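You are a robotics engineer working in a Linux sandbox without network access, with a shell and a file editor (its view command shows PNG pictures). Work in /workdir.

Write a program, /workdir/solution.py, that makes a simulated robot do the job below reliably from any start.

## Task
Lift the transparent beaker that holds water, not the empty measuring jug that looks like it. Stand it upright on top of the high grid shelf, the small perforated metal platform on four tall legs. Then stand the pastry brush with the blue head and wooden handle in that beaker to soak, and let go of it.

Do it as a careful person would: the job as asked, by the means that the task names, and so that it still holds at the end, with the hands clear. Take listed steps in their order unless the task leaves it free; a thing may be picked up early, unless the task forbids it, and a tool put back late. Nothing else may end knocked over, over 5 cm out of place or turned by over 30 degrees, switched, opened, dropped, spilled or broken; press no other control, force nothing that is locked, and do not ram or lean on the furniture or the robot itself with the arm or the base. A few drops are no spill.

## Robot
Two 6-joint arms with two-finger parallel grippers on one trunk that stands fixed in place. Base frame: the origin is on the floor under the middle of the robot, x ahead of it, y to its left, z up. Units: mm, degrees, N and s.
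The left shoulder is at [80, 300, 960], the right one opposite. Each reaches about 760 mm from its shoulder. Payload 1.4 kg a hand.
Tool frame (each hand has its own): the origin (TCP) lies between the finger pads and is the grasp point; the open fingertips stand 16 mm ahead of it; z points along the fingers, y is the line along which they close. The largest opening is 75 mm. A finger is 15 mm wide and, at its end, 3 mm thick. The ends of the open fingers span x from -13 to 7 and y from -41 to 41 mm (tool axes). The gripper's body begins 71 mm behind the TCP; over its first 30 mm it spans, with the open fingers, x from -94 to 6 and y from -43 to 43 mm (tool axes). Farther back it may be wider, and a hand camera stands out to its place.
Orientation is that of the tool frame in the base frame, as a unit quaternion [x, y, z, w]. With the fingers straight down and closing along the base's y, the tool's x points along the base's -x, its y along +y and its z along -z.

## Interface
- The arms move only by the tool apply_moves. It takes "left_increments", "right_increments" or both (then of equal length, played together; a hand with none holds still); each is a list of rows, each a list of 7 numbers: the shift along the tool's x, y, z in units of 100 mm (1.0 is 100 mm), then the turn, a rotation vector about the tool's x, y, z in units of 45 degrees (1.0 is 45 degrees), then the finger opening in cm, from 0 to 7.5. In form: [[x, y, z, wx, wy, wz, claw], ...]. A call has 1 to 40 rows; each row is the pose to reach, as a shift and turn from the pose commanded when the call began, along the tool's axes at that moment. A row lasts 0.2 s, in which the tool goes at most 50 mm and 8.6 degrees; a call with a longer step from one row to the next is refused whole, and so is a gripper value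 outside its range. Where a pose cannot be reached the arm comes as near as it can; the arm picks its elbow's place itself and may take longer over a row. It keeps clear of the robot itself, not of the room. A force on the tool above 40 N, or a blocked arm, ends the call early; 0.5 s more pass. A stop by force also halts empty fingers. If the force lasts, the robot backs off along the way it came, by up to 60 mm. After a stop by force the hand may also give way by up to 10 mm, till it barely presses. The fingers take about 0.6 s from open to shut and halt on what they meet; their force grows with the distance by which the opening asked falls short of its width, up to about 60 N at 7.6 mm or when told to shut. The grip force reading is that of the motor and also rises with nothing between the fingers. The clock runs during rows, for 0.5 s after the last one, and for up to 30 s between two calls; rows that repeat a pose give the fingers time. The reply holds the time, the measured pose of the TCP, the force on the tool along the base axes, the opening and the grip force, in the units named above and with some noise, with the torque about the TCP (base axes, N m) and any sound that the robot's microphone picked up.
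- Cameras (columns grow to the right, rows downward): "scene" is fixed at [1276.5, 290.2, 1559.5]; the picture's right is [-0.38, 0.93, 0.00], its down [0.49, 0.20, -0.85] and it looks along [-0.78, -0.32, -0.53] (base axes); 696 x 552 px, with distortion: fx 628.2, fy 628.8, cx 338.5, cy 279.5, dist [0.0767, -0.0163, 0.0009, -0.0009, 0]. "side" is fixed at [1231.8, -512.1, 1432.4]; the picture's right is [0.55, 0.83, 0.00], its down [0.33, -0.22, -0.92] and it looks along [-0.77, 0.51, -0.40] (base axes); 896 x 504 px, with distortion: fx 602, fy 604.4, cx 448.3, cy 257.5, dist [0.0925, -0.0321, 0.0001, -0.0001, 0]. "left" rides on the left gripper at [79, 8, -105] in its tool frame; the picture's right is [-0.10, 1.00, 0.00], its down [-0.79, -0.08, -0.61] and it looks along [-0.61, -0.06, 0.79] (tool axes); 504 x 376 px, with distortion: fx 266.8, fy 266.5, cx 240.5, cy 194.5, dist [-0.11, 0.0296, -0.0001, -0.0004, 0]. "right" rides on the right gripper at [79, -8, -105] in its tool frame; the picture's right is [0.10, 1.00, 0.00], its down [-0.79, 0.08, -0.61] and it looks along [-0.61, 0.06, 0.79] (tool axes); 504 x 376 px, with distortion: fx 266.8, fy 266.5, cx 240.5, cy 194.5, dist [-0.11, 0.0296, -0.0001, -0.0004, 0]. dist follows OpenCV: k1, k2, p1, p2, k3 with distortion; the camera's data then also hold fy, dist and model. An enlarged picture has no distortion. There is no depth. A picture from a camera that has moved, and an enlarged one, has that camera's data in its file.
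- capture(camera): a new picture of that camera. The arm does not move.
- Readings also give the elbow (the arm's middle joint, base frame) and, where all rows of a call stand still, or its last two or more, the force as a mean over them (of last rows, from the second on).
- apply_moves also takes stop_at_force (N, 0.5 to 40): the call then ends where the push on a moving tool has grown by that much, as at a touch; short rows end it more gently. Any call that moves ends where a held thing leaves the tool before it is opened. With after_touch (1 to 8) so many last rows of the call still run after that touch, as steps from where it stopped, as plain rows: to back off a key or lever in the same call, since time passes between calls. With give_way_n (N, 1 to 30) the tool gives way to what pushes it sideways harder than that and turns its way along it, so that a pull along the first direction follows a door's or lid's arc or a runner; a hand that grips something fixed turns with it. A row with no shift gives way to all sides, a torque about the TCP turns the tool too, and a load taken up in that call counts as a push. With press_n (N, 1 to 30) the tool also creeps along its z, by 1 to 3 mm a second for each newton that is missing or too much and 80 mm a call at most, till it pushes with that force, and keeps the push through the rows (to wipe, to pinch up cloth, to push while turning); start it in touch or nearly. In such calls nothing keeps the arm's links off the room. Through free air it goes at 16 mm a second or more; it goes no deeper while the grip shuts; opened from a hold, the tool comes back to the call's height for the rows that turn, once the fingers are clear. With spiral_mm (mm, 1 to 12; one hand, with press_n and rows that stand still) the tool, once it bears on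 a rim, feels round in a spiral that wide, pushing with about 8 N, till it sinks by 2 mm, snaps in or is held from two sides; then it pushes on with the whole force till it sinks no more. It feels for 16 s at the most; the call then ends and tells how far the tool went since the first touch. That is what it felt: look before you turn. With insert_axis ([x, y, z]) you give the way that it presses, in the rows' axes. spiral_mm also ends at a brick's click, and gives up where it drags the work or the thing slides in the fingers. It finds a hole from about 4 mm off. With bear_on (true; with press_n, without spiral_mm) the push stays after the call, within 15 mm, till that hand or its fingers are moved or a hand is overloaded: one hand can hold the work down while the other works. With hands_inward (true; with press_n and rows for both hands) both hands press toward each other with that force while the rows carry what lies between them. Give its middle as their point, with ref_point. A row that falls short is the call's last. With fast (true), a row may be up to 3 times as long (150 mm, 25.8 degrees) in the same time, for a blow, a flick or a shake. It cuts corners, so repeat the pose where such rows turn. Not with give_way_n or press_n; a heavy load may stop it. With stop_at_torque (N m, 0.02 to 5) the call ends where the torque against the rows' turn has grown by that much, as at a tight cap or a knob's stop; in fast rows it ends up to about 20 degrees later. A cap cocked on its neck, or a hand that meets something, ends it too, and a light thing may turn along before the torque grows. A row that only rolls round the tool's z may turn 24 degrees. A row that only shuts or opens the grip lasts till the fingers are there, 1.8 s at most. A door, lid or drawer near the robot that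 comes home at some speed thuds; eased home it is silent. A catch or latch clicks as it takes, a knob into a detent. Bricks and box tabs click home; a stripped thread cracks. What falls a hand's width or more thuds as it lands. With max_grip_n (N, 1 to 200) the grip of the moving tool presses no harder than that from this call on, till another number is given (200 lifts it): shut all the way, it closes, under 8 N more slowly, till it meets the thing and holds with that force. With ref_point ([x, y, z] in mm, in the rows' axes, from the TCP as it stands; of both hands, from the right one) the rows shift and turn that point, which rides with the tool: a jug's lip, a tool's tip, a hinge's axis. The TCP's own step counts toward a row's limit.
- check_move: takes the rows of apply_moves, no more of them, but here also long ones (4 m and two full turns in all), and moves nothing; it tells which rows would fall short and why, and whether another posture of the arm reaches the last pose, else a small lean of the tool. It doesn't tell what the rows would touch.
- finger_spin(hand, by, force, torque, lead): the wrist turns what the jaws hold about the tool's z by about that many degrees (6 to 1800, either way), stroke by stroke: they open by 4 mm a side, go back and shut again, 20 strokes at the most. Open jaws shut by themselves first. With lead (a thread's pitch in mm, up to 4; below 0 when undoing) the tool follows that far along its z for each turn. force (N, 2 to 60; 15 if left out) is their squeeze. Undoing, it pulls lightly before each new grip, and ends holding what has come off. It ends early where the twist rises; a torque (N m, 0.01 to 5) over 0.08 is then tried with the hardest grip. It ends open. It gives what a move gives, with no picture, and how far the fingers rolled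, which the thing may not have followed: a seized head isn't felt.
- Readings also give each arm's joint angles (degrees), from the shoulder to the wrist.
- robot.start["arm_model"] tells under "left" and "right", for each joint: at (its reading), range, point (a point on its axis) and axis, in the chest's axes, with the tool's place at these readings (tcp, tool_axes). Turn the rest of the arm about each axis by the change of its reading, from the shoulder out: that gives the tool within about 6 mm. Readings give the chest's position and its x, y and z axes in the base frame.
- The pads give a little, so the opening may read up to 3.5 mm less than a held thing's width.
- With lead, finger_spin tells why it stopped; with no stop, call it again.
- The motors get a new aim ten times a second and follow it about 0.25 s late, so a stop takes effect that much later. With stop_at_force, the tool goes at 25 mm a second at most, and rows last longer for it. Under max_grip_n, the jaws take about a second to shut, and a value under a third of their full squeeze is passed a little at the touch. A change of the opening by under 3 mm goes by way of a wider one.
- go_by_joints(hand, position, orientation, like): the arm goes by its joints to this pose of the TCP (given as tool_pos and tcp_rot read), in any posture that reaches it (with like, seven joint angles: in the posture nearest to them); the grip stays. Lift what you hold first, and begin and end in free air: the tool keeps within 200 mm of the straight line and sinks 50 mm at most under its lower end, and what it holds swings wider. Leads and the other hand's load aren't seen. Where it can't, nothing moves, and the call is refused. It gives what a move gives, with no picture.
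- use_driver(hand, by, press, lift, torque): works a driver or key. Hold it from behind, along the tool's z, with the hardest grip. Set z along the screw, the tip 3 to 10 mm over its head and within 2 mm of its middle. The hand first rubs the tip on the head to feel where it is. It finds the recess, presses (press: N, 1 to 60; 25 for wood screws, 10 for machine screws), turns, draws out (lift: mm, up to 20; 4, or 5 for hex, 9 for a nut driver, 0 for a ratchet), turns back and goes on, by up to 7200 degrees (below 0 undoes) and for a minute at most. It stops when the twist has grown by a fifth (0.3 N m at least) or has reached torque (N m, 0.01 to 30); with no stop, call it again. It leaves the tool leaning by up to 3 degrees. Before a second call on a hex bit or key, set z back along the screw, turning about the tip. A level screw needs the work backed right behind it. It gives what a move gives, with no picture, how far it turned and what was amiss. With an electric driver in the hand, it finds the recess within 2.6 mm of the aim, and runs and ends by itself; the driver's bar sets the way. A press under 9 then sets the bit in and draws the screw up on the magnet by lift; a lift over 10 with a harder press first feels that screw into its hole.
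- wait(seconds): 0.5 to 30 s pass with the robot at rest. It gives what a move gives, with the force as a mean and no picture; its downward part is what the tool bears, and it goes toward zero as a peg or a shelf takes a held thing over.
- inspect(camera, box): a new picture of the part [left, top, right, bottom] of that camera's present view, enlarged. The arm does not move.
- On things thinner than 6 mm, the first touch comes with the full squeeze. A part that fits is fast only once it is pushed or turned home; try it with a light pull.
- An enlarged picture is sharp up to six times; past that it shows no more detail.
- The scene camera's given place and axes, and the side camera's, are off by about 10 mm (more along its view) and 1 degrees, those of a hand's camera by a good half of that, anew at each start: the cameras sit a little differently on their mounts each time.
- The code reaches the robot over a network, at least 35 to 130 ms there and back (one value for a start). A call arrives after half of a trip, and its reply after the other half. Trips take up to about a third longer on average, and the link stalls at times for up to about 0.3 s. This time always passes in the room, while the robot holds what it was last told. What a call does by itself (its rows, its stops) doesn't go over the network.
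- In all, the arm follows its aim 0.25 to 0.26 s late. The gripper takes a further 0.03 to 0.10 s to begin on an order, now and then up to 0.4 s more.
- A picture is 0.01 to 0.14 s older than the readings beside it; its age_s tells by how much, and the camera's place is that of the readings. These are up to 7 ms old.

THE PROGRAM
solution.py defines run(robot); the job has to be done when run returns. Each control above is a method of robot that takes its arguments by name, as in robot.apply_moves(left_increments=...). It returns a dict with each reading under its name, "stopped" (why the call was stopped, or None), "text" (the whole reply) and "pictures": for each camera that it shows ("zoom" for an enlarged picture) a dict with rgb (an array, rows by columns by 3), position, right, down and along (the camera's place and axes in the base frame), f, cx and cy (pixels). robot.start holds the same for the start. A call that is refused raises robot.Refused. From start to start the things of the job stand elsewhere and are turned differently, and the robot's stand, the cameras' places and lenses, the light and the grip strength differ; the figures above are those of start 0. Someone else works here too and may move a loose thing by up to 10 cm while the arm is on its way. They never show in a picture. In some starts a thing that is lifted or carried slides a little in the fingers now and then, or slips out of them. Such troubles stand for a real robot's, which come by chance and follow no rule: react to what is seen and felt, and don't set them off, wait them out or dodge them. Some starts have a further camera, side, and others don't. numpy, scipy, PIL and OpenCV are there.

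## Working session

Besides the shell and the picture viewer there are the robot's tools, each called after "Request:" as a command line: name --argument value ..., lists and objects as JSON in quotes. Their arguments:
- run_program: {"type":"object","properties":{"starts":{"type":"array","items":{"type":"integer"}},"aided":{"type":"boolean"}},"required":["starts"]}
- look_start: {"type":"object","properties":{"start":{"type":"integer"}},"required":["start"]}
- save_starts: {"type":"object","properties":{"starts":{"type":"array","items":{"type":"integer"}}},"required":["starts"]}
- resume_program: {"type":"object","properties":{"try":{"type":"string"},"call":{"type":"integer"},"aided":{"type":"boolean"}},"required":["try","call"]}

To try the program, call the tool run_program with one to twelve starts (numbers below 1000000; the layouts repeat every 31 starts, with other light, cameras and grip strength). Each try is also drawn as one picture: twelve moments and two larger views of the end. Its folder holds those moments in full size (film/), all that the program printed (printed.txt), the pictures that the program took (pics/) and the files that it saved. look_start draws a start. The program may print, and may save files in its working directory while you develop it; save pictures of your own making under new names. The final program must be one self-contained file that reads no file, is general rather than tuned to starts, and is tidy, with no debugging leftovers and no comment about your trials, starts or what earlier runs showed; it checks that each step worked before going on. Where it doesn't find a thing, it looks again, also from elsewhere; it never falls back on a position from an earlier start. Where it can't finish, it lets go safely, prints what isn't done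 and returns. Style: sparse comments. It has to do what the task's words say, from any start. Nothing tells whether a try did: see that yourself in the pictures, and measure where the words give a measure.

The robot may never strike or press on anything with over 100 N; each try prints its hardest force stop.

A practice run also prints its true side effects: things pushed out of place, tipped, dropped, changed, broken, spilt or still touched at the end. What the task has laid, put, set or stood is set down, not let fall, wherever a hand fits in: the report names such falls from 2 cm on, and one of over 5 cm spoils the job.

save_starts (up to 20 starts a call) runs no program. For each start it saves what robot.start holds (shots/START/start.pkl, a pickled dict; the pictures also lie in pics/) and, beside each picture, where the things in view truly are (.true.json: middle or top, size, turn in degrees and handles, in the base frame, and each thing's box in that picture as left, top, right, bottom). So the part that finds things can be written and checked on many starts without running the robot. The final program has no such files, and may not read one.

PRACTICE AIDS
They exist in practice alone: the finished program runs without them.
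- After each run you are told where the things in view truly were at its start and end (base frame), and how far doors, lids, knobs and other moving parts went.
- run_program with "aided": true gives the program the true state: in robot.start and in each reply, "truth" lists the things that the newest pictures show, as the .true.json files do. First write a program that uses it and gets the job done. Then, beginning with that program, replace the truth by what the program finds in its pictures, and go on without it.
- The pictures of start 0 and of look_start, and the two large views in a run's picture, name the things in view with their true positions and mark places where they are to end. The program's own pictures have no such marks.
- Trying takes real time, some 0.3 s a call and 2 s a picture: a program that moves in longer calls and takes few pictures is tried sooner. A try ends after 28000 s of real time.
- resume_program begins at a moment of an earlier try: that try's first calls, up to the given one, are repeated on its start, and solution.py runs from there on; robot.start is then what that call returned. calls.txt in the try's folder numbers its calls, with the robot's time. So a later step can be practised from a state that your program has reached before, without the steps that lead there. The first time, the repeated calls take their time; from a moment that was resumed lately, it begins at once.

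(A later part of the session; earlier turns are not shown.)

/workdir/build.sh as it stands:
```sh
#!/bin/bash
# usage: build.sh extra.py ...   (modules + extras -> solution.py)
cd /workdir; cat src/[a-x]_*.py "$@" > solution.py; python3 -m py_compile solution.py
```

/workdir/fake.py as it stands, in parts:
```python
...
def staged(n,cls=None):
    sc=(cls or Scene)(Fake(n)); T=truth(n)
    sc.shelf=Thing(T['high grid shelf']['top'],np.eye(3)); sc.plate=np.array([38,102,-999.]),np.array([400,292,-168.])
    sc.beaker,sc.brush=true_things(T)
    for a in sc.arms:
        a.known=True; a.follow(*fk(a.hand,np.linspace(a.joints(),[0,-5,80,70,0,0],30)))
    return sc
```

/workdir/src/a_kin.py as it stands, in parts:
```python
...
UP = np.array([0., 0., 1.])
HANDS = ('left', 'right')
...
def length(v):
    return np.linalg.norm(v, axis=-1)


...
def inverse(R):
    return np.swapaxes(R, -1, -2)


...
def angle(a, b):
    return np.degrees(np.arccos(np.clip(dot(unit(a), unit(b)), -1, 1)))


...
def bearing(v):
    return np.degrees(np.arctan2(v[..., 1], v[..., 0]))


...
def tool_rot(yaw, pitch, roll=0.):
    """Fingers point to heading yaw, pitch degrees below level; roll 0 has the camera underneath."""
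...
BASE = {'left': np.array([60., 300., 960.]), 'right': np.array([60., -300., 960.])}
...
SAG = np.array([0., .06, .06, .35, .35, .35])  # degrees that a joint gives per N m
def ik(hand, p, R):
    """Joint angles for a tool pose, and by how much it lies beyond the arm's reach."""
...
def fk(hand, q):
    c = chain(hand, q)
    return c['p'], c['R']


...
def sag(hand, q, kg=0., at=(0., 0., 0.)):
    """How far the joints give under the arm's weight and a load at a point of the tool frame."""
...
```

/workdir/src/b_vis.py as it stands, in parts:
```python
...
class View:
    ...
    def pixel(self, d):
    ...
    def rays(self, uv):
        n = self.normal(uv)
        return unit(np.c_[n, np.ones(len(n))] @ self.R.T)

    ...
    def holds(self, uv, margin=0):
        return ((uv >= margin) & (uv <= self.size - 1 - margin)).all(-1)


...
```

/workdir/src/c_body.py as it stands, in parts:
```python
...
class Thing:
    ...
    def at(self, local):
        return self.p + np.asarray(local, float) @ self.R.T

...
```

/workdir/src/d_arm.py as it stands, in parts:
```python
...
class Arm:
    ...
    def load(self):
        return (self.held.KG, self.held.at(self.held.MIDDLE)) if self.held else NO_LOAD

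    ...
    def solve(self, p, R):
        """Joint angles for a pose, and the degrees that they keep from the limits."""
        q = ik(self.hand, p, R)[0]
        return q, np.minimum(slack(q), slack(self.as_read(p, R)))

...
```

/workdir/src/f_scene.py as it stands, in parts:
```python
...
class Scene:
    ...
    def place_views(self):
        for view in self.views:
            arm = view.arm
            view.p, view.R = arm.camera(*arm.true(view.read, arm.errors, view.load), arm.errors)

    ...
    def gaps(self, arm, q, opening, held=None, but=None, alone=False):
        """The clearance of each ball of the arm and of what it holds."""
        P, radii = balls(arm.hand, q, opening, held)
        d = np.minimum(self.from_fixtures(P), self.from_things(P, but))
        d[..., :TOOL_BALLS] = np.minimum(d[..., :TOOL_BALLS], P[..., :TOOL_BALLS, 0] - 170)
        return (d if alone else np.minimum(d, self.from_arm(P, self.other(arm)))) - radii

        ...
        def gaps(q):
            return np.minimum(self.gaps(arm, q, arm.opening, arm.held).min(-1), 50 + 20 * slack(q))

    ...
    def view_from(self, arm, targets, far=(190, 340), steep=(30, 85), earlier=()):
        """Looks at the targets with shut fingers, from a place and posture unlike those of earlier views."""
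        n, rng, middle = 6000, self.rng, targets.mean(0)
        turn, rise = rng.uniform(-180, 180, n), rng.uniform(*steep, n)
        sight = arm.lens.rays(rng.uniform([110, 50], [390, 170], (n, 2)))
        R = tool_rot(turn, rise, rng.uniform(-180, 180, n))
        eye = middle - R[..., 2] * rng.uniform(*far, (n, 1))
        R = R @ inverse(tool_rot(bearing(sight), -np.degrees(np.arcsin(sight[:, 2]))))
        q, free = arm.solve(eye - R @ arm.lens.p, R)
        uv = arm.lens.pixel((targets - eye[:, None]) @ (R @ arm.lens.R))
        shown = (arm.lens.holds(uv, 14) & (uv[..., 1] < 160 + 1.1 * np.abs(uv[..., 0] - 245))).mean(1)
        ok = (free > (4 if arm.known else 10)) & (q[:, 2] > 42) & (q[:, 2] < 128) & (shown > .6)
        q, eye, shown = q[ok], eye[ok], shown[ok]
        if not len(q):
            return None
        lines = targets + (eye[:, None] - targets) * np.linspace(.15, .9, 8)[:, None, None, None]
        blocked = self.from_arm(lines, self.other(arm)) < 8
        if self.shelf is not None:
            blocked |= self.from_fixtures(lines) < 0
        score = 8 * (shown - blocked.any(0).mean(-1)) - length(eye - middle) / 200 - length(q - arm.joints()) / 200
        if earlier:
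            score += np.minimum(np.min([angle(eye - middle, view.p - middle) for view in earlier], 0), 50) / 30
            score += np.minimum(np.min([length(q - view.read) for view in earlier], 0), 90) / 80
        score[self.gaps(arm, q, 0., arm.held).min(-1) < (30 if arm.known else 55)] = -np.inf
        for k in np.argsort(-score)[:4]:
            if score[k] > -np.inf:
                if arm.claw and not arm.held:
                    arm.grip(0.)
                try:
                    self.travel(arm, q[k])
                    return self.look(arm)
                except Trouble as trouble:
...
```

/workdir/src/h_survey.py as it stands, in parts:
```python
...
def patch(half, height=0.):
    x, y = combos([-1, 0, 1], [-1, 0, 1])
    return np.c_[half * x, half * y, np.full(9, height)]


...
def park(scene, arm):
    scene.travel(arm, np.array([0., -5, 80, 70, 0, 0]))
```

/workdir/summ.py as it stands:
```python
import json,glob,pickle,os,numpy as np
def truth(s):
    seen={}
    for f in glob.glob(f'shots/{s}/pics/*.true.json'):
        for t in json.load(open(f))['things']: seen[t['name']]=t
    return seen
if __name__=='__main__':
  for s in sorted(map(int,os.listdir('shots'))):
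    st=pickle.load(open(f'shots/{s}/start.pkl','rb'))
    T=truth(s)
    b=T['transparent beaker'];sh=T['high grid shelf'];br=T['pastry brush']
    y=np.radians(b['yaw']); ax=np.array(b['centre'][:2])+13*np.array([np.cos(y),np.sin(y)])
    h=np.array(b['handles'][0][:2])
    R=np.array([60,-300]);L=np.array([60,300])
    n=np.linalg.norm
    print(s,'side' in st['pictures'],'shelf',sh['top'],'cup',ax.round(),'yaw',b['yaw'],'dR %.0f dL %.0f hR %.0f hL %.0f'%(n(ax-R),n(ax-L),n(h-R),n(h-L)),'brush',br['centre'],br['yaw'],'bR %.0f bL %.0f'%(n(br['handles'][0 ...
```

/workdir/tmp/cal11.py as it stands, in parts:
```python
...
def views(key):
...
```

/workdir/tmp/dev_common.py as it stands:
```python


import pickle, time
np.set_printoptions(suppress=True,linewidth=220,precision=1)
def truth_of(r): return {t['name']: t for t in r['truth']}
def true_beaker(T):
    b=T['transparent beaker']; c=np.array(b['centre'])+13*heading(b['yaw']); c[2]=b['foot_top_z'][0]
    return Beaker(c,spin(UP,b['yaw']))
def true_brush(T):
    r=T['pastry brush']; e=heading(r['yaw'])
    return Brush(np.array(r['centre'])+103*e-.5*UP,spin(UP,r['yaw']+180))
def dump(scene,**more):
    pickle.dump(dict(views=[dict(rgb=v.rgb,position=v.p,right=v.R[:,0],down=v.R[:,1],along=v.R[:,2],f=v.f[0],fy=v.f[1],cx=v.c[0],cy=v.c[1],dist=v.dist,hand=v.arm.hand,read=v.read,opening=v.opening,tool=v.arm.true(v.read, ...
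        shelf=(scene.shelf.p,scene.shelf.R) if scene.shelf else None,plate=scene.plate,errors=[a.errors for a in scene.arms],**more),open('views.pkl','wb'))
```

Request:
run_program --starts '[20]' --aided true

```text
start 20: the program crashed; ended at 55 s after 15 calls; force stops 0; side effects: none; picture: runs/010_start20/film.png
truly, at the start (base frame, mm): transparent beaker middle [701.0, -62.0, 928.0], turned -169.0 degrees; high grid shelf top [581.0, -252.0, 1041.0], turned 0.0 degrees; pastry brush middle [585.0, 101.0, 866.0], turned 33.0 degrees; beaker top [688.0, -65.0, 877.0], turned -169.0 degrees; measuring cup middle [707.0, 296.0, 877.0], turned 0.0 degrees; wax paper box lid middle [722.0, 520.0, 919.0], turned to 18.6 degrees (shut 0.0, open 130.0); wax paper box middle [719.0, 532.0, 886.0], turned 18.0 degrees; measuring cup middle [771.0, 108.0, 875.0], turned 63.0 degrees; measuring cup middle [778.0, 113.0, 882.0], turned 63.0 degrees
truly, at the end (base frame, mm): transparent beaker middle [701.0, -62.0, 928.0], turned -169.0 degrees; high grid shelf top [581.0, -252.0, 1041.0], turned 0.0 degrees; pastry brush middle [585.0, 101.0, 866.0], turned 33.0 degrees; beaker top [688.0, -65.0, 877.0], turned -169.0 degrees; measuring cup middle [707.0, 296.0, 877.0], turned 0.0 degrees; wax paper box lid middle [722.0, 520.0, 919.0], turned to 18.6 degrees (shut 0.0, open 130.0); wax paper box middle [719.0, 532.0, 886.0], turned 18.0 degrees; measuring cup middle [771.0, 108.0, 875.0], turned 63.0 degrees; measuring cup middle [778.0, 113.0, 882.0], turned 63.0 degrees
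truly, parts that move: wax paper box lid turns from 0 (shut) to 130 (open) degrees: 18.6 at the start, 18.6 to 18.6 on the way, 18.6 at the end
shelf [ 580.7 -251.4 1039.1] 1
right 3 [ 0.2 -0.2  0.3  0.5  1.8  2.7  1.3 -1.6 -2.  -0.1 -1.  -0.6 -0.1  1.  -0.2  0.3  0.2  0.9  0.9  0.7  1.4] [ 580.5 -252.1 1040.3] [581.0, -252.0, 1041.0]
Traceback (most recent call last):
  File "solution.py", line 816, in run
    learn_arm(sc,arm); park(sc,arm); print(arm.hand,len(sc.views),arm.errors,sc.shelf.p,T['high grid shelf']['top'])
    ~~~~~~~~~^^^^^^^^
  File "solution.py", line 788, in learn_arm
    raise Trouble(f'the {arm.hand} camera did not see the shelf')
<run_path>.Trouble: the left camera did not see the shelf
```

```bash
cd /workdir && cat runs/010_start20/calls.txt; cat > tmp/vp1.py <<'E'
import sys; sys.path.insert(0,'.')
from fake import *
sc=staged(20); sc.beaker=None; arm=sc.arms[0]; arm.known=False
targets=sc.shelf.at(patch(70))
for far,steep in (((190,400),(27,85)),((300,450),(22,60))):
    n, rng, middle = 20000, sc.rng, targets.mean(0)
    turn, rise = rng.uniform(-180, 180, n), rng.uniform(*steep, n)
    sight = arm.lens.rays(rng.uniform([110, 50], [390, 170], (n, 2)))
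    R = tool_rot(turn, rise, rng.uniform(-180, 180, n))
    eye = middle - R[..., 2] * rng.uniform(*far, (n, 1))
    R = R @ inverse(tool_rot(bearing(sight), -np.degrees(np.arcsin(sight[:, 2]))))
    q, free = arm.solve(eye - R @ arm.lens.p, R)
    for fr,q3 in ((0,26),(4,42),(10,42)):
        ok=(free>fr)&(q[:,2]>q3); print(fr,q3,ok.sum(),rise[ok].max() if ok.any() else 0,length(eye-middle)[ok].min() if ok.any() else 0)
    print(np.c_[q,rise,length(eye-middle),sc.gaps(arm,q,0).min(-1)][(free>4)&(q[:,2]>42)][:20])
E
python3 tmp/vp1.py
```

```text
1 2.6 s apply_moves
2 9.1 s apply_moves
3 13.3 s apply_moves
4 14.5 s wait
5 14.6 s capture
6 21.9 s apply_moves
7 23.0 s wait
8 23.1 s capture
9 29.5 s apply_moves
10 35.7 s apply_moves
11 42.5 s apply_moves
12 43.6 s wait
13 43.7 s capture
14 49.2 s apply_moves
15 55.0 s apply_moves
0 26 59 43.47431958756269 194.54540803519262
4 42 29 40.14816976986752 202.06461095736555
10 42 20 40.14816976986752 202.06461095736555
[[ -53.9   20.9   65.4   25.1   10.7  -98.1   31.7  371.4   43. ]
 [ -45.4   19.8   57.2   51.3    1.2   82.9   28.2  398.    43.8]
 [ -39.4   33.4   54.2   14.3  -16.6   97.9   37.1  323.1   31.2]
 [ -57.3   46.7   42.2   10.8   31.   -91.    29.5  266.4  -16.8]
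 [ -51.3   15.3   88.6   -6.8   -4.8   92.7   31.2  316.5   46.6]
 [ -55.3   24.4   81.1   -6.7    4.9   91.    29.7  278.    39.3]
 [ -33.1   11.    81.2   13.8  -19.6 -101.1   34.1  393.8   48.6]
 [ -58.2   35.1   57.3    8.1   20.6   87.    35.2  286.5    8.5]
 [ -60.9   38.7   44.8   16.9   33.5   95.1   40.1  333.    10.3]
 [ -53.     6.6   88.8    6.2    4.4   95.6   32.3  386.7   50. ]
 [ -36.5   31.9   57.4   19.5  -15.9 -100.5   38.5  305.4   32.9]
 [ -39.6   47.2   49.     4.   -19.9  -96.9   32.4  234.9   12.8]
 [ -67.9   33.3   59.5   57.3   53.3  101.8   31.1  353.8   24.7]
 [ -52.3   23.3   47.9   54.4   16.7  -94.    31.9  382.5   41.1]
 [ -63.4   32.7   46.6   25.2   30.5   90.2   39.7  362.5   32. ]
 [ -60.9   15.8   81.5    1.6   36.    92.3   30.6  394.5   46.3]
 [ -50.    35.8   59.2    6.5    6.5   88.1   32.8  269.1   28.3]
 [ -37.1   38.3   51.9   27.4  -32.1  101.    27.3  263.6   25.2]
 [ -52.7   12.1   73.9   26.8   10.2  -90.4   28.7  395.9   46.2]
 [ -22.8   23.7   69.9   16.9  -44.3  -92.1   29.9  386.    40.8]]
0 26 231 43.41184379417609 301.89996345650405
4 42 164 40.95419587157363 301.89996345650405
10 42 125 39.541359231851345 301.89996345650405
[[-37.6  22.8  47.   49.  -16.4  84.1  31.7 407.9  41.5]
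 [-18.6  37.3  47.5  13.6 -72.2 -78.9  26.5 419.4  26.5]
 [-57.   17.3  75.4  20.6  12.4  70.2  24.4 342.   45.5]
 [-32.8  31.7  50.4  25.6 -24.   65.8  23.8 346.9  33.1]
 [-65.5  21.   74.8   5.   35.5  64.9  23.8 352.9  37. ]
 [-50.   26.3  45.7  47.9  -5.7 -99.   35.5 409.3  38.5]
 [-52.7  11.5 107.7 -32.7   3.1  98.   24.1 340.5  48.4]
 [-45.   19.   64.7  27.7 -23.  -67.7  26.  403.8  44.3]
 [-55.2  25.4  46.8  64.6   1.7  62.9  24.2 379.8  39.3]
 [-26.2   7.   89.3   8.7 -32.3 -93.2  28.5 419.6  49.9]
 [-65.4   1.2 101.   16.   32.3  96.2  23.8 427.5  -1.5]
 [-23.1  35.1  44.7  59.3 -41.4 -87.9  31.7 376.7  29.2]
 [-37.4  31.7  63.1  42.1 -24.6 -97.1  24.9 304.5  33. ]
 [-57.6   9.4  68.9  62.7  20.1  99.   31.1 440.8  36.8]
 [-39.7  17.2  66.2  30.7  -9.9 -92.   34.  378.3  45.5]
 [-47.6  31.5  44.4  36.3  -3.1 -44.1  23.3 328.5  33.3]
 [-51.2  29.2  45.6  47.1  10.   91.5  36.5 362.6  35.7]
 [-22.9  27.4  51.7  74.  -38.8 -79.9  28.7 417.9  37.4]
 [-30.8  14.4  80.2  12.6 -24.1 -81.9  27.4 369.9  47.1]
 [-50.9  15.4  84.4   9.3  -2.5  98.7  30.6 323.3  46.5]]
```

```bash
cd /workdir && python3 - <<'E'
s=open('src/f_scene.py').read()
a=s.index("        n, rng, middle = 6000"); b=s.index("        if not len(q):\n            return None\n        lines")
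s=s[:a]+'''        middle = targets.mean(0)
        q = self.rng.uniform([-40, -20, 45, -70, -70, -100], [40, 70, 125, 72, 70, 100], (80000, 6))
        q[:, 0] += bearing(middle - BASE[arm.hand])
        p, R = fk(arm.hand, q)
        eye = p + R @ arm.lens.p
        span, rise = length(eye - middle), 90 - angle(eye - middle, UP)
        ok = (span > far[0]) & (span < far[1]) & (rise > steep[0]) & (rise < steep[1])
        q, p, R, eye = q[ok], p[ok], R[ok], eye[ok]
        uv = arm.lens.pixel((targets - eye[:, None]) @ (R @ arm.lens.R))
        shown = (arm.lens.holds(uv, 14) & (uv[..., 1] < 160 + 1.1 * np.abs(uv[..., 0] - 245))).mean(1)
        ok = (shown > .6) & (arm.solve(p, R)[1] > 3)
        q, eye, shown = q[ok], eye[ok], shown[ok]
'''+s[b:]
s=s.replace("(30 if arm.known else 55)","(28 if arm.known else 40)")
open('src/f_scene.py','w').write(s)
E
cat > tmp/vp2.py <<'E'
import sys; sys.path.insert(0,'.')
from fake import *
class S(Scene):
    def look(s,arm):
        v=copy.copy(arm.lens); v.arm,v.read,v.load,v.grids=arm,arm.read,arm.load(),[]; s.views.append(v); s.place_views(); return v
for n in (20,0,12):
  sc=staged(n,S); sc.beaker=None
  for arm in sc.arms:
    arm.known=False; own=[]
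    for k in range(3):
        t=time.time(); v=sc.view_from(arm,sc.shelf.at(patch(70)),far=(190,400),steep=(27,85),earlier=own)
        if v: own.append(v); print(n,arm.hand,v.read,v.p-sc.shelf.p,round(time.time()-t,1),sc.robot.t)
        else: print(n,arm.hand,'none')
    park(sc,arm)
E
python3 tmp/vp2.py; ./build.sh tmp/dev_common.py tmp/test_rim.py
```

```text
20 left [-33.1  19.6  68.1  23.5 -26.6 -90.9] [-239.7  205.6  204. ] 0.1 20.900000000000002
20 left [-55.9  22.   76.4   1.4  23.6 -99.8] [-279.8   48.8  167.4] 0.3 30.900000000000002
20 left [-39.7  16.9  81.3   0.9 -14.7  95.4] [-64.3 296.1 181.6] 0.3 52.5
20 right [ 6.9 20.4 48.4 70.  -2.5 15.1] [-209.    14.9  123.9] 0.1 71.7
20 right [ -7.8   9.1  65.8  46.5  22.7 -74.9] [-116.1 -192.7  181.9] 0.4 81.9
20 right [ 44.2  21.2  83.   71.7 -64.5 -99.6] [-163.4  143.9  172.9] 0.4 94.6
0 left [-41.   14.5  79.9   0.5  -7.5 -90. ] [-307.9  158.4  192.1] 0.1 21.3
0 left [-33.1  23.2  72.   13.8 -23.4 -95.9] [-260.5  191.2  170.2] 0.2 26.900000000000002
0 left [-37.1  17.   81.3   0.9 -14.6  95.4] [-105.7  315.7  186.9] 0.3 47.0
0 right [ 3.6 20.6 48.9 61.9 10.6 31.3] [-246.3   43.4  146.5] 0.1 66.6
0 right [  9.5  18.3  74.6  26.1 -14.4 -58.1] [-152.9 -103.   113.2] 0.3 78.69999999999999
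0 right [-12.2  18.1  96.3 -16.3  58.1 -91.4] [ -28.4 -188.3  100.3] 0.1 85.79999999999998
12 left [-29.2  24.5  68.7  20.9 -27.9 -86.6] [-199.2  112.8  159.9] 0.5 22.700000000000003
12 left [-34.1  17.2  90.  -17.1 -18.   84.3] [-34.7 231.6 146. ] 0.3 42.2
12 left [-47.7  21.3  74.7  43.8  27.1  94.8] [-131.7  225.5  143.5] 0.2 50.60000000000001
12 right [  9.4  22.6  56.3  62.7  19.8 -60.8] [ -91.9 -157.2  101.9] 0.3 76.20000000000002
12 right [12.6 15.4 68.1 42.8 11.9 69.5] [-166.8   51.5  145. ] 0.3 90.30000000000001
12 right [-17.7  10.4 103.5  22.7  63.2  96.1] [-187.  -133.7  133.8] 0.1 96.4
```

Request:
run_program --starts '[20]' --aided true

```text
start 20: the program ran to its end; ended at 466 s after 223 calls; force stops 0; side effects: none; picture: runs/011_start20/film.png
truly, at the start (base frame, mm): transparent beaker middle [701.0, -62.0, 928.0], turned -169.0 degrees; high grid shelf top [581.0, -252.0, 1041.0], turned 0.0 degrees; pastry brush middle [585.0, 101.0, 866.0], turned 33.0 degrees; beaker top [688.0, -65.0, 877.0], turned -169.0 degrees; measuring cup middle [707.0, 296.0, 877.0], turned 0.0 degrees; wax paper box lid middle [722.0, 520.0, 919.0], turned to 18.6 degrees (shut 0.0, open 130.0); wax paper box middle [719.0, 532.0, 886.0], turned 18.0 degrees; measuring cup middle [771.0, 108.0, 875.0], turned 63.0 degrees; measuring cup middle [778.0, 113.0, 882.0], turned 63.0 degrees
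truly, at the end (base frame, mm): transparent beaker middle [699.0, -35.0, 928.0], turned -129.0 degrees; high grid shelf top [581.0, -252.0, 1041.0], turned 0.0 degrees; pastry brush middle [625.0, 185.0, 866.0], turned 30.0 degrees; beaker top [690.0, -46.0, 877.0], turned -129.0 degrees; measuring cup middle [778.0, 113.0, 882.0], turned 63.0 degrees; measuring cup middle [771.0, 108.0, 875.0], turned 63.0 degrees; screwdriver middle [908.0, 175.0, 928.0], turned 0.0 degrees; measuring cup middle [707.0, 296.0, 877.0], turned 0.0 degrees
truly, parts that move: wax paper box lid turns from 0 (shut) to 130 (open) degrees: 18.6 at the start, 18.6 to 18.6 on the way, 18.6 at the end
m [-0.1  1.2 -0.5  0.4 -0.  -0.4]
    shut {'centre': [695.0, -43.0, 928.0], 'yaw': -142.0, 'tilt': 1, 'foot_top_z': [872.0, 984.0]} tcp [678.1   1.3 982.4] open 5.2 F [-6.1 -3.6 -0.5] trim [-0.1  1.2 -0.5  0.4 -0.  -0.4]
    lifted {'centre': [683.0, -49.0, 929.0], 'yaw': -142.0, 'tilt': 2, 'foot_top_z': [870.0, 987.0]} tcp [666.1  -2.4 983. ] open 5.0 F [ 6.5  3.7 -1.7] trim [-0.1  1.2 -0.5  0.4 -0.  -0.4]
    moved {'centre': [671.0, -44.0, 930.0], 'yaw': -141.0, 'tilt': 3, 'foot_top_z': [869.0, 990.0]} tcp [657.1  -1.6 984.1] open 5.0 F [-6.3 -4.1 -3. ] trim [-0.1  1.2 -0.5  0.4 -0.  -0.4]
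    down {'centre': [692.0, -40.0, 928.0], 'yaw': -141.0, 'tilt': 0, 'foot_top_z': [873.0, 983.0]} tcp [674.2   3.  980. ] open 5.0 F [-6.7 -2.6 -0.7] trim [-0.1  1.2 -0.5  0.4 -0.  -0.4]
    open {'centre': [692.0, -40.0, 928.0], 'yaw': -141.0, 'tilt': 0, 'foot_top_z': [873.0, 983.0]} tcp [676.5   1.6 984.6] open 23.7 F [-4.7 -2.5  1.4] trim [-0.1  1.2 -0.5  0.4 -0.  -0.4]
    before {'centre': [692.0, -40.0, 928.0], 'yaw': -141.0, 'tilt': 0, 'foot_top_z': [873.0, 983.0]} tcp [656.6  -2.  990.5] open 23.7 F [5.8 4.2 0.5] trim [-0.1  1.2 -0.5  0.4 -0.  -0.4]
pitch 10 42 az 235.0 -1 score 19.331133243106137 [ 32.8  54.7  58.9 -12.1 -29.4  -0.6]
   rest error [ 0.4 -1.3 -2.6]
   settled [ 0.2  0.4 -0.2]
   line [-3.3  1.9 11.2]
   settled [ 0.3 -0.1  0. ]
    around {'centre': [692.0, -40.0, 928.0], 'yaw': -141.0, 'tilt': 0, 'foot_top_z': [873.0, 983.0]} tcp [684.8   5.4 984.3] open 23.7 F [-6.4 -4.7  0.1] trim [-0.2  1.  -0.8  0.2  0.3 -0.2]
    shut {'centre': [702.0, -38.0, 929.0], 'yaw': -131.0, 'tilt': 1, 'foot_top_z': [872.0, 985.0]} tcp [685.8   5.7 986.7] open 5.0 F [-5.2 -2.5  1.1] trim [-0.2  1.  -0.8  0.2  0.3 -0.2]
    lifted {'centre': [690.0, -42.0, 928.0], 'yaw': -130.0, 'tilt': 1, 'foot_top_z': [872.0, 985.0]} tcp [673.4   3.1 986.2] open 4.9 F [ 6.   3.2 -3. ] trim [-0.2  1.  -0.8  0.2  0.3 -0.2]
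    moved {'centre': [680.0, -38.0, 930.0], 'yaw': -130.0, 'tilt': 3, 'foot_top_z': [872.0, 987.0]} tcp [665.6   3.1 988.1] open 4.5 F [-7.  -3.9 -3.4] trim [-0.2  1.  -0.8  0.2  0.3 -0.2]
    down {'centre': [698.0, -36.0, 928.0], 'yaw': -129.0, 'tilt': 1, 'foot_top_z': [872.0, 984.0]} tcp [681.    6.5 983.9] open 4.6 F [-7.1 -3.6  0.3] trim [-0.2  1.  -0.8  0.2  0.3 -0.2]
    open {'centre': [699.0, -36.0, 928.0], 'yaw': -129.0, 'tilt': 0, 'foot_top_z': [873.0, 983.0]} tcp [683.5   5.6 989.4] open 23.7 F [-5.7 -3.   2. ] trim [-0.2  1.  -0.8  0.2  0.3 -0.2]
```

```bash
cd /workdir && cut -c1-230 runs/011_start20/printed.txt; ls runs/011_start20 runs/011_start20/pics | head -80
```

```text
shelf [ 580.4 -254.1 1039.9] 1
right 3 [ 0.1  0.1  0.3  0.4  1.8  2.7  1.3 -1.6 -2.   0.1 -1.2 -0.6 -0.   0.9 -0.2  0.1  0.1  1.   0.9  0.7  1.2] [ 580.7 -252.7 1040. ] [581.0, -252.0, 1041.0]
left 6 [ 0.1 -0.3  0.3  0.   0.   0.   1.3 -1.6 -2.   0.  -0.9  0.   0.   1.  -0.1 -0.3  0.   0.8  0.9  0.7  1.4] [ 580.7 -252.7 1040. ] [581.0, -252.0, 1041.0]
    before {'centre': [701.0, -62.0, 928.0], 'yaw': -169.0, 'tilt': 0, 'foot_top_z': [873.0, 983.0]} tcp [ 378.7 -299.6 1119.8] open 0.0 F [-1.3 -0.3 -1.9] trim [0. 0. 0. 0. 0. 0.]
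pitch 30 38 az 295.0 -1 score 22.358079336503103 [ 24.1  51.8  50.2  18.1   7.2 -11.3]
   rest error [-1.8  1.7 10.2]
   settled [ 0.2  0.  -0.4]
   line [-1.3 -3.   1. ]
   settled [ 0.2  0.3 -1.4]
    around {'centre': [701.0, -62.0, 928.0], 'yaw': -169.0, 'tilt': 0, 'foot_top_z': [873.0, 983.0]} tcp [663.3 -15.7 972.7] open 23.9 F [ 1.2 -0.6 -1.3] trim [ 0.3  0.2 -0.   0.1 -0.3  0. ]
    shut {'centre': [709.0, -57.0, 929.0], 'yaw': -162.0, 'tilt': 2, 'foot_top_z': [872.0, 986.0]} tcp [664.6 -15.6 973.6] open 6.2 F [3.7 0.7 0.9] trim [ 0.3  0.2 -0.   0.1 -0.3  0. ]
    lifted {'centre': [688.0, -65.0, 929.0], 'yaw': -162.0, 'tilt': 2, 'foot_top_z': [870.0, 988.0]} tcp [647.6 -24.4 974.2] open 6.1 F [ 6.6  3.5 -2.4] trim [ 0.3  0.2 -0.   0.1 -0.3  0. ]
    moved {'centre': [681.0, -66.0, 937.0], 'yaw': -161.0, 'tilt': 3, 'foot_top_z': [876.0, 997.0]} tcp [640.4 -26.6 982. ] open 6.1 F [-7.2 -3.5 -4.4] trim [ 0.3  0.2 -0.   0.1 -0.3  0. ]
    down {'centre': [699.0, -59.0, 928.0], 'yaw': -162.0, 'tilt': 1, 'foot_top_z': [872.0, 985.0]} tcp [656.2 -18.5 971.7] open 6.1 F [-6.8 -3.7 -1.2] trim [ 0.3  0.2 -0.   0.1 -0.3  0. ]
    open {'centre': [698.0, -59.0, 928.0], 'yaw': -162.0, 'tilt': 0, 'foot_top_z': [873.0, 983.0]} tcp [659.2 -17.2 976.4] open 24.2 F [-7.8 -3.7 -1.8] trim [ 0.3  0.2 -0.   0.1 -0.3  0. ]
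    before {'centre': [698.0, -59.0, 928.0], 'yaw': -162.0, 'tilt': 0, 'foot_top_z': [873.0, 983.0]} tcp [ 643.   -26.8 1002.5] open 24.2 F [ 4.9  2.2 -1.2] trim [ 0.3  0.2 -0.   0.1 -0.3  0. ]
pitch 25 42 az 280.0 -1 score 29.806984426883638 [26.  49.6 57.7  7.5 -0.8 -6.5]
   rest error [ 1.  -0.7 -9.1]
   settled [-1.4 -0.2  2.2]
   line [-3.8 -0.8 14.9]
   settled [ 0.3  0.2 -1.2]
    around {'centre': [698.0, -59.0, 928.0], 'yaw': -162.0, 'tilt': 0, 'foot_top_z': [873.0, 983.0]} tcp [668.6 -11.1 974.4] open 24.2 F [-4.2 -2.9  0.5] trim [ 0.   0.6  0.2 -0.2  0.1  0. ]
    shut {'centre': [702.0, -56.0, 928.0], 'yaw': -157.0, 'tilt': 0, 'foot_top_z': [872.0, 984.0]} tcp [668.8 -11.3 974.6] open 7.3 F [-4.9 -2.6 -0.3] trim [ 0.   0.6  0.2 -0.2  0.1  0. ]
    lifted {'centre': [688.0, -62.0, 929.0], 'yaw': -157.0, 'tilt': 2, 'foot_top_z': [870.0, 987.0]} tcp [655.8 -17.3 974.7] open 7.3 F [ 5.8  3.1 -2.3] trim [ 0.   0.6  0.2 -0.2  0.1  0. ]
    moved {'centre': [677.0, -66.0, 931.0], 'yaw': -157.0, 'tilt': 4, 'foot_top_z': [870.0, 992.0]} tcp [646.5 -21.  977.2] open 7.2 F [-5.6 -4.  -3.8] trim [ 0.   0.6  0.2 -0.2  0.1  0. ]
    down {'centre': [695.0, -57.0, 928.0], 'yaw': -157.0, 'tilt': 1, 'foot_top_z': [872.0, 984.0]} tcp [662.5 -13.3 972.3] open 7.2 F [-6.9 -2.5 -1.4] trim [ 0.   0.6  0.2 -0.2  0.1  0. ]
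    open {'centre': [694.0, -57.0, 928.0], 'yaw': -157.0, 'tilt': 0, 'foot_top_z': [873.0, 983.0]} tcp [664.4 -12.5 977.5] open 24.6 F [-6.8 -3.8 -0.6] trim [ 0.   0.6  0.2 -0.2  0.1  0. ]
    before {'centre': [694.0, -57.0, 928.0], 'yaw': -157.0, 'tilt': 0, 'foot_top_z': [873.0, 983.0]} tcp [648.6 -19.8 999.2] open 24.6 F [ 6.3  3.2 -0.5] trim [ 0.   0.6  0.2 -0.2  0.1  0. ]
pitch 20 42 az 265.0 -1 score 28.170959085933816 [ 28.4  49.3  61.4  -0.4 -11.9  -2.2]
   rest error [ 1.5 -1.5 -8.1]
   settled [-0.9  0.1 -0.2]
   line [-4.8  1.6 20.8]
   settled [ 0.  -0.  -1.4]
    around {'centre': [694.0, -57.0, 928.0], 'yaw': -157.0, 'tilt': 0, 'foot_top_z': [873.0, 983.0]} tcp [673.1  -8.6 977.4] open 24.6 F [-2.5 -2.1 -0.8] trim [ 0.   0.8 -0.5  0.2 -0.4 -0.1]
    shut {'centre': [699.0, -53.0, 928.0], 'yaw': -151.0, 'tilt': 0, 'foot_top_z': [872.0, 983.0]} tcp [673.7  -8.8 978.3] open 7.1 F [-4.  -2.4 -0.1] trim [ 0.   0.8 -0.5  0.2 -0.4 -0.1]
    lifted {'centre': [684.0, -60.0, 929.0], 'yaw': -151.0, 'tilt': 3, 'foot_top_z': [869.0, 989.0]} tcp [659.8 -14.3 979.3] open 6.9 F [ 6.2  3.1 -1. ] trim [ 0.   0.8 -0.5  0.2 -0.4 -0.1]
    moved {'centre': [673.0, -56.0, 932.0], 'yaw': -151.0, 'tilt': 4, 'foot_top_z': [871.0, 993.0]} tcp [651.4 -14.5 982.9] open 6.9 F [-7.2 -3.2 -3.7] trim [ 0.   0.8 -0.5  0.2 -0.4 -0.1]
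    down {'centre': [692.0, -51.0, 928.0], 'yaw': -151.0, 'tilt': 1, 'foot_top_z': [872.0, 985.0]} tcp [667.7  -8.7 977.3] open 6.8 F [-6.3 -2.7  0. ] trim [ 0.   0.8 -0.5  0.2 -0.4 -0.1]
    open {'centre': [692.0, -50.0, 928.0], 'yaw': -151.0, 'tilt': 0, 'foot_top_z': [873.0, 983.0]} tcp [671.2  -7.2 984.8] open 23.5 F [-2.9 -1.7  1.2] trim [ 0.   0.8 -0.5  0.2 -0.4 -0.1]
    before {'centre': [692.0, -50.0, 928.0], 'yaw': -151.0, 'tilt': 0, 'foot_top_z': [873.0, 983.0]} tcp [ 652.8  -15.  1000.2] open 23.5 F [ 6.3  3.5 -0.2] trim [ 0.   0.8 -0.5  0.2 -0.4 -0.1]
pitch 15 42 az 245.0 -1 score 23.71337381350145 [ 32.   55.2  53.9  -2.1 -28.5   1.9]
   rest error [-1.3 -3.2  3.8]
   settled [-0.4 -0.4  0.4]
   line [-2.7  3.1  4.1]
   settled [ 0.6 -0.  -0.7]
    around {'centre': [692.0, -50.0, 928.0], 'yaw': -151.0, 'tilt': 0, 'foot_top_z': [873.0, 983.0]} tcp [684.6  -2.5 980.7] open 23.5 F [-0.3 -0.3  1.3] trim [-0.1  1.  -0.1 -0.   0.2 -0.6]
    shut {'centre': [698.0, -48.0, 928.0], 'yaw': -145.0, 'tilt': 1, 'foot_top_z': [872.0, 984.0]} tcp [685.   -2.9 981.4] open 5.6 F [-0.4  0.3  1.5] trim [-0.1  1.  -0.1 -0.   0.2 -0.6]
    lifted {'centre': [686.0, -53.0, 928.0], 'yaw': -145.0, 'tilt': 2, 'foot_top_z': [870.0, 987.0]} tcp [671.9  -5.6 981.5] open 5.6 F [ 7.9  4.  -1.1] trim [-0.1  1.  -0.1 -0.   0.2 -0.6]
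    moved {'centre': [674.0, -48.0, 930.0], 'yaw': -144.0, 'tilt': 3, 'foot_top_z': [870.0, 990.0]} tcp [663.1  -4.3 982.7] open 5.1 F [-6.9 -3.7 -2.9] trim [-0.1  1.  -0.1 -0.   0.2 -0.6]
    down {'centre': [694.0, -45.0, 928.0], 'yaw': -144.0, 'tilt': 0, 'foot_top_z': [873.0, 983.0]} tcp [679.4  -1.5 979.2] open 5.1 F [-7.5 -3.2  0.9] trim [-0.1  1.  -0.1 -0.   0.2 -0.6]
    open {'centre': [694.0, -45.0, 928.0], 'yaw': -144.0, 'tilt': 0, 'foot_top_z': [873.0, 983.0]} tcp [682.1  -2.8 981.3] open 24.5 F [-7.  -2.7 -0.9] trim [-0.1  1.  -0.1 -0.   0.2 -0.6]
    before {'centre': [694.0, -44.0, 928.0], 'yaw': -143.0, 'tilt': 0, 'foot_top_z': [873.0, 983.0]} tcp [663.   -4.8 991.7] open 24.5 F [7.3 3.8 0. ] trim [-0.1  1.  -0.1 -0.   0.2 -0.6]
pitch 15 30 az 240.0 -1 score 25.321068968088184 [ 31.9  52.8  57.7  -3.9 -25.6   0.9]
   rest error [ -0.1  -0.9 -10.5]
   settled [ 0.  -0.1  1.3]
   line [-2.8  1.6 20.6]
   settled [-0.1 -0.  -0.8]
    around {'centre': [694.0, -44.0, 928.0], 'yaw': -143.0, 'tilt': 0, 'foot_top_z': [873.0, 983.0]} tcp [678.1   1.3 984. ] open 24.5 F [-4.1 -2.6  0.3] trim [-0.1  1.2 -0.5  0.4 -0.  -0.4]
    shut {'centre': [695.0, -43.0, 928.0], 'yaw': -142.0, 'tilt': 1, 'foot_top_z': [872.0, 984.0]} tcp [678.1   1.3 982.4] open 5.2 F [-6.1 -3.6 -0.5] trim [-0.1  1.2 -0.5  0.4 -0.  -0.4]
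    lifted {'centre': [683.0, -49.0, 929.0], 'yaw': -142.0, 'tilt': 2, 'foot_top_z': [870.0, 987.0]} tcp [666.1  -2.4 983. ] open 5.0 F [ 6.5  3.7 -1.7] trim [-0.1  1.2 -0.5  0.4 -0.  -0.4]
    moved {'centre': [671.0, -44.0, 930.0], 'yaw': -141.0, 'tilt': 3, 'foot_top_z': [869.0, 990.0]} tcp [657.1  -1.6 984.1] open 5.0 F [-6.3 -4.1 -3. ] trim [-0.1  1.2 -0.5  0.4 -0.  -0.4]
    down {'centre': [692.0, -40.0, 928.0], 'yaw': -141.0, 'tilt': 0, 'foot_top_z': [873.0, 983.0]} tcp [674.2   3.  980. ] open 5.0 F [-6.7 -2.6 -0.7] trim [-0.1  1.2 -0.5  0.4 -0.  -0.4]
    open {'centre': [692.0, -40.0, 928.0], 'yaw': -141.0, 'tilt': 0, 'foot_top_z': [873.0, 983.0]} tcp [676.5   1.6 984.6] open 23.7 F [-4.7 -2.5  1.4] trim [-0.1  1.2 -0.5  0.4 -0.  -0.4]
    before {'centre': [692.0, -40.0, 928.0], 'yaw': -141.0, 'tilt': 0, 'foot_top_z': [873.0, 983.0]} tcp [656.6  -2.  990.5] open 23.7 F [5.8 4.2 0.5] trim [-0.1  1.2 -0.5  0.4 -0.  -0.4]
pitch 10 42 az 235.0 -1 score 19.331133243106137 [ 32.8  54.7  58.9 -12.1 -29.4  -0.6]
   rest error [ 0.4 -1.3 -2.6]
   settled [ 0.2  0.4 -0.2]
   line [-3.3  1.9 11.2]
   settled [ 0.3 -0.1  0. ]
    around {'centre': [692.0, -40.0, 928.0], 'yaw': -141.0, 'tilt': 0, 'foot_top_z': [873.0, 983.0]} tcp [684.8   5.4 984.3] open 23.7 F [-6.4 -4.7  0.1] trim [-0.2  1.  -0.8  0.2  0.3 -0.2]
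    shut {'centre': [702.0, -38.0, 929.0], 'yaw': -131.0, 'tilt': 1, 'foot_top_z': [872.0, 985.0]} tcp [685.8   5.7 986.7] open 5.0 F [-5.2 -2.5  1.1] trim [-0.2  1.  -0.8  0.2  0.3 -0.2]
    lifted {'centre': [690.0, -42.0, 928.0], 'yaw': -130.0, 'tilt': 1, 'foot_top_z': [872.0, 985.0]} tcp [673.4   3.1 986.2] open 4.9 F [ 6.   3.2 -3. ] trim [-0.2  1.  -0.8  0.2  0.3 -0.2]
    moved {'centre': [680.0, -38.0, 930.0], 'yaw': -130.0, 'tilt': 3, 'foot_top_z': [872.0, 987.0]} tcp [665.6   3.1 988.1] open 4.5 F [-7.  -3.9 -3.4] trim [-0.2  1.  -0.8  0.2  0.3 -0.2]
    down {'centre': [698.0, -36.0, 928.0], 'yaw': -129.0, 'tilt': 1, 'foot_top_z': [872.0, 984.0]} tcp [681.    6.5 983.9] open 4.6 F [-7.1 -3.6  0.3] trim [-0.2  1.  -0.8  0.2  0.3 -0.2]
    open {'centre': [699.0, -36.0, 928.0], 'yaw': -129.0, 'tilt': 0, 'foot_top_z': [873.0, 983.0]} tcp [683.5   5.6 989.4] open 23.7 F [-5.7 -3.   2. ] trim [-0.2  1.  -0.8  0.2  0.3 -0.2]
runs/011_start20:
calls.txt
film
film.png
pics
printed.txt
solution.py
views.pkl

runs/011_start20/pics:
000_left.json
000_left.png
000_right.json
000_right.png
000_scene.json
000_scene.png
000_side.json
000_side.png
010_right.json
010_right.png
016_right.json
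016_right.png
020_right.json
020_right.png
031_left.json
031_left.png
039_left.json
039_left.png
044_left.json
044_left.png
049_scene.json
049_scene.png
061_right.json
061_right.png
071_right.json
071_right.png
072_scene.json
072_scene.png
074_scene.json
074_scene.png
076_scene.json
076_scene.png
078_right.json
078_right.png
083_scene.json
083_scene.png
085_scene.json
085_scene.png
087_scene.json
087_scene.png
089_scene.json
089_scene.png
099_right.json
099_right.png
108_right.json
108_right.png
109_scene.json
109_scene.png
111_scene.json
111_scene.png
113_scene.json
113_scene.png
115_right.json
115_right.png
120_scene.json
120_scene.png
122_scene.json
122_scene.png
124_scene.json
124_scene.png
126_scene.json
126_scene.png
133_right.json
133_right.png
142_right.json
142_right.png
143_scene.json
143_scene.png
145_scene.json
145_scene.png
```

```bash
cd /workdir && cat > tmp/fr1.py <<'E'
import sys; sys.path.insert(0,'.')
from fake import *
np.set_printoptions(precision=2)
import matplotlib
E
python3 tmp/fr1.py; cat > tmp/fr1.py <<'E'
import sys; sys.path.insert(0,'.')
from fake import *
np.set_printoptions(precision=2)
ALL=[]
for s in (12,5,2,17,9,28):
    D=pickle.load(open(f'runs/009_start{s}/calib.pkl','rb'))
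    for hand in HANDS:
        L=[l for l in D['log'] if l['hand']==hand]
        qc=np.array([l['qc'] for l in L]); q=np.array([ik(hand,l['p'],l['R'])[0] for l in L])
        d=np.diff(qc,axis=0); e=(qc-q)[1:]; ok=q[1:,2]>40; tq=sag(hand,q[1:])/np.maximum(SAG,1e-9)
        out=[]
        for j in range(6):
            k=ok&(np.abs(d[:,j])>4); A=np.c_[np.sign(d[k,j]),np.ones(k.sum())]; x=np.linalg.lstsq(A,e[k,j],rcond=None)[0]
            out.append('%5.2f %5.2f (%.2f)'%(*x,np.std(e[k,j]-A@x)))
        print(s,hand[0],' | '.join(out)); ALL.append((e[ok],d[ok],tq[ok],q[1:][ok]))
for e,d,tq,q in ALL[:2]:
    for j in (1,2,3):
        o=np.argsort(d[:,j]); print(j,'\n',np.c_[d[o,j],e[o,j],tq[o,j],q[o,2]].T)
E
python3 tmp/fr1.py
```

```text
12 l  0.21 -0.07 (0.08) |  0.63 -0.06 (0.18) |  0.37 -0.16 (0.34) |  0.19  0.00 (0.34) |  0.38  0.02 (0.20) |  0.36 -0.10 (0.21)
12 r  0.16  0.07 (0.08) |  0.59  0.17 (0.34) |  0.42 -0.07 (0.34) |  0.18 -0.01 (0.49) |  0.39 -0.07 (0.17) |  0.28 -0.04 (0.24)
5 l  0.16  0.02 (0.07) |  0.81 -0.02 (0.16) |  0.43 -0.19 (0.30) |  0.45  0.09 (0.33) |  0.28  0.06 (0.17) |  0.27 -0.01 (0.23)
5 r  0.16 -0.00 (0.08) |  0.44  0.05 (0.26) |  0.22 -0.14 (0.38) |  0.38  0.03 (0.42) |  0.36  0.08 (0.15) |  0.27  0.08 (0.24)
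2 l  0.12 -0.04 (0.10) |  0.89  1.15 (0.20) |  0.59 -0.24 (0.35) |  0.25  0.10 (0.36) |  0.30 -0.04 (0.17) |  0.39 -0.14 (0.29)
2 r  0.22 -0.06 (0.07) |  0.59 -0.01 (0.14) |  0.30 -0.09 (0.26) |  0.36  0.00 (0.24) |  0.46  0.01 (0.20) |  0.36  0.05 (0.27)
17 l  0.19 -0.03 (0.07) |  0.76  0.05 (0.28) |  0.48 -0.26 (0.46) |  0.38  0.15 (0.39) |  0.38  0.05 (0.19) |  0.21 -0.04 (0.27)
17 r  0.12 -0.05 (0.09) |  0.44 -0.08 (0.21) |  0.38  0.04 (0.31) |  0.36 -0.11 (0.41) |  0.38 -0.00 (0.15) |  0.28  0.02 (0.26)
9 l  0.19 -0.01 (0.09) |  0.64 -0.05 (0.15) |  0.30 -0.06 (0.29) |  0.36 -0.07 (0.27) |  0.40  0.01 (0.17) |  0.32 -0.02 (0.18)
9 r  0.16  0.01 (0.06) |  0.64 -0.08 (0.22) |  0.41  0.04 (0.34) |  0.42 -0.08 (0.46) |  0.32 -0.12 (0.16) |  0.31 -0.20 (0.34)
28 l  0.14 -0.11 (0.10) |  0.69 -0.11 (0.21) |  0.37  0.06 (0.44) |  0.43 -0.03 (0.42) |  0.40  0.09 (0.16) |  0.21  0.12 (0.23)
28 r  0.20  0.05 (0.12) |  0.63  0.00 (0.22) |  0.44 -0.30 (0.50) |  0.57  0.14 (0.45) |  0.38 -0.06 (0.20) |  0.36  0.05 (0.25)
1 
 [[-24.8  -22.04 -19.57 -19.11 -16.79 -14.52  -9.75  -7.68  -0.66  -0.16   0.31   1.03   1.83   3.24   3.68   7.48   9.11  10.79  11.    11.15  13.71  17.5 ]
 [ -0.84  -0.87  -0.5   -0.41  -0.93  -0.76  -0.36  -0.87  -0.44   0.05  -0.13   0.33   0.45   0.4    0.53   0.7    0.49   0.68   0.36   0.46   0.6    0.67]
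 [  8.19  10.67   8.31   8.72   8.5    8.71   9.25   9.14  10.74  10.82  10.35   8.9   11.86  12.4    9.62  11.7    9.68   9.67  10.37  10.62  10.87  10.49]
 [113.72  79.06 114.65  65.78 113.59  80.96 106.62  69.36  64.7   45.91  62.35  80.77  48.01  53.64 114.26  62.37  90.13  85.58  42.38  49.59  50.2   99.13]]
2 
 [[-63.93 -48.98 -37.96 -34.88 -25.88 -20.01  -9.2    9.83  13.37  15.45  16.09  17.44  19.1   19.45  20.14  21.22  49.68  51.74  51.81  54.85  66.65  79.52]
 [ -0.34  -1.02  -1.13  -0.68  -0.45  -0.19   0.07   0.22   0.88   0.16   0.21   0.32   0.06  -0.09   0.25   0.19   0.28   0.33  -0.43   0.69  -0.23   0.21]
 [  6.13   5.37   6.18   6.57   6.22   6.21   6.04   6.1    5.49   6.3    5.93   5.69   5.85   6.04   5.66   5.11   4.84   6.01   6.53   6.04   4.85   5.36]
 [ 50.2   42.38  62.37  80.77  80.96  49.59  69.36  90.13  62.35  64.7   53.64  45.91  99.13  65.78  85.58  48.01 114.26 114.65  79.06 113.72 106.62 113.59]]
3 
 [[-86.35 -77.12 -72.03 -64.61 -61.77 -53.08 -35.29 -33.71 -25.49 -15.   -13.65 -12.32  -2.27   4.34  10.3   13.51  16.02  17.94  29.64  46.84  53.59  62.14]
 [ -0.66  -0.43  -0.52  -0.47   0.35  -0.25   0.34  -0.52  -0.01  -0.11  -0.13   0.2    0.19   0.23   0.22  -0.02  -0.06   0.49   0.49  -0.44   0.83  -0.04]
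 [  1.45   1.22   1.41   1.45   0.63   1.36   1.01   0.83   1.51   1.24   1.11   1.25   0.64   0.93   1.08   0.03   1.34   1.15   1.52   0.42   0.77   1.07]
 [114.65 114.26 113.72  79.06 106.62  99.13 113.59  53.64  49.59  65.78  90.13  64.7   85.58  45.91  62.37  48.01  50.2   80.96  80.77  62.35  42.38  69.36]]
1 
 [[-72.28 -46.26 -39.16 -36.48 -36.17 -34.48 -30.29 -26.5  -26.26 -25.72 -17.04 -15.95 -11.5   -7.07   2.22   3.24  12.87  13.75  21.    24.95  33.04  35.07  44.81]
 [  0.14  -0.34  -0.45  -0.54  -0.23  -0.1   -0.25  -1.02  -0.23  -0.34  -0.65  -0.54  -0.78  -0.5    0.45   0.3    1.34   0.9    0.81   0.49   0.34   1.31   0.13]
 [  5.02   5.56   7.95   5.71   5.48   3.84   6.88   8.85   6.42   6.91   6.85   9.13   8.84   7.08   6.31   4.98   9.86   9.     7.85   8.84   8.25  13.7    9.5 ]
 [108.16 104.51  96.03 101.49 111.67 101.88  57.31  83.87 107.29 118.19  66.2   70.66 116.73  98.94  79.13 111.25  53.71  79.07  55.21  98.47 107.22  52.62 106.68]]
2 
 [[-57.26 -39.52 -28.18 -18.75 -10.69  -6.53  -1.61  -1.48  -1.01   2.61   3.46   6.04   9.36  10.93  22.92  30.32  31.58  46.74  56.62  59.42  63.63  74.98  79.21]
 [ -1.13  -0.54  -0.47  -0.07  -0.46  -0.25  -1.24  -0.07  -1.16  -0.09  -0.34   0.66   0.53   0.8   -0.07   0.18   0.54  -0.14  -0.08   1.01   0.21   0.34   0.24]
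 [  5.47   6.16   6.08   5.67   6.42   6.09   5.78   4.33   6.07   6.49   6.03   3.75   6.62   5.     5.18   6.09   5.89   5.88   6.12   5.22   6.34   5.75   6.33]
 [ 55.21  79.07  79.13  66.2  107.29  98.47  53.71 106.68  52.62  98.94 111.67 107.22 111.25 116.73  57.31  70.66 101.88 118.19 108.16  83.87  96.03 101.49 104.51]]
3 
 [[-119.47  -87.93  -56.12  -55.25  -53.27  -48.49  -43.1   -37.31  -33.74  -28.01  -20.91  -14.61  -14.02   -8.74   -4.97    7.4    10.55   25.73   34.69   37.24   40.94   61.18   65.42]
 [   0.15    0.28   -1.6    -0.83   -0.5    -0.26   -0.1    -0.13    0.08   -0.08   -0.13   -0.62    0.05    0.59    0.31   -0.5     0.46    0.8    -0.19    0.32    0.24   -0.27    0.48]
 [   1.13    1.1     1.08    1.14    1.54    1.25    1.25    1.1     1.4     0.94    0.66    1.25    0.45    1.04    1.01    0.14   -0.4     1.16    1.33    0.99    1.39    1.09    1.03]
 [ 118.19   52.62  116.73   98.47  111.25   96.03  104.51   70.66   98.94  111.67  101.49   66.2   106.68   53.71   57.31   83.87  107.22   55.21  107.29  101.88   79.13   79.07  108.16]]Traceback (most recent call last):
  File "/workdir/tmp/fr1.py", line 4, in <module>
    import matplotlib
ModuleNotFoundError: No module named 'matplotlib'
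```

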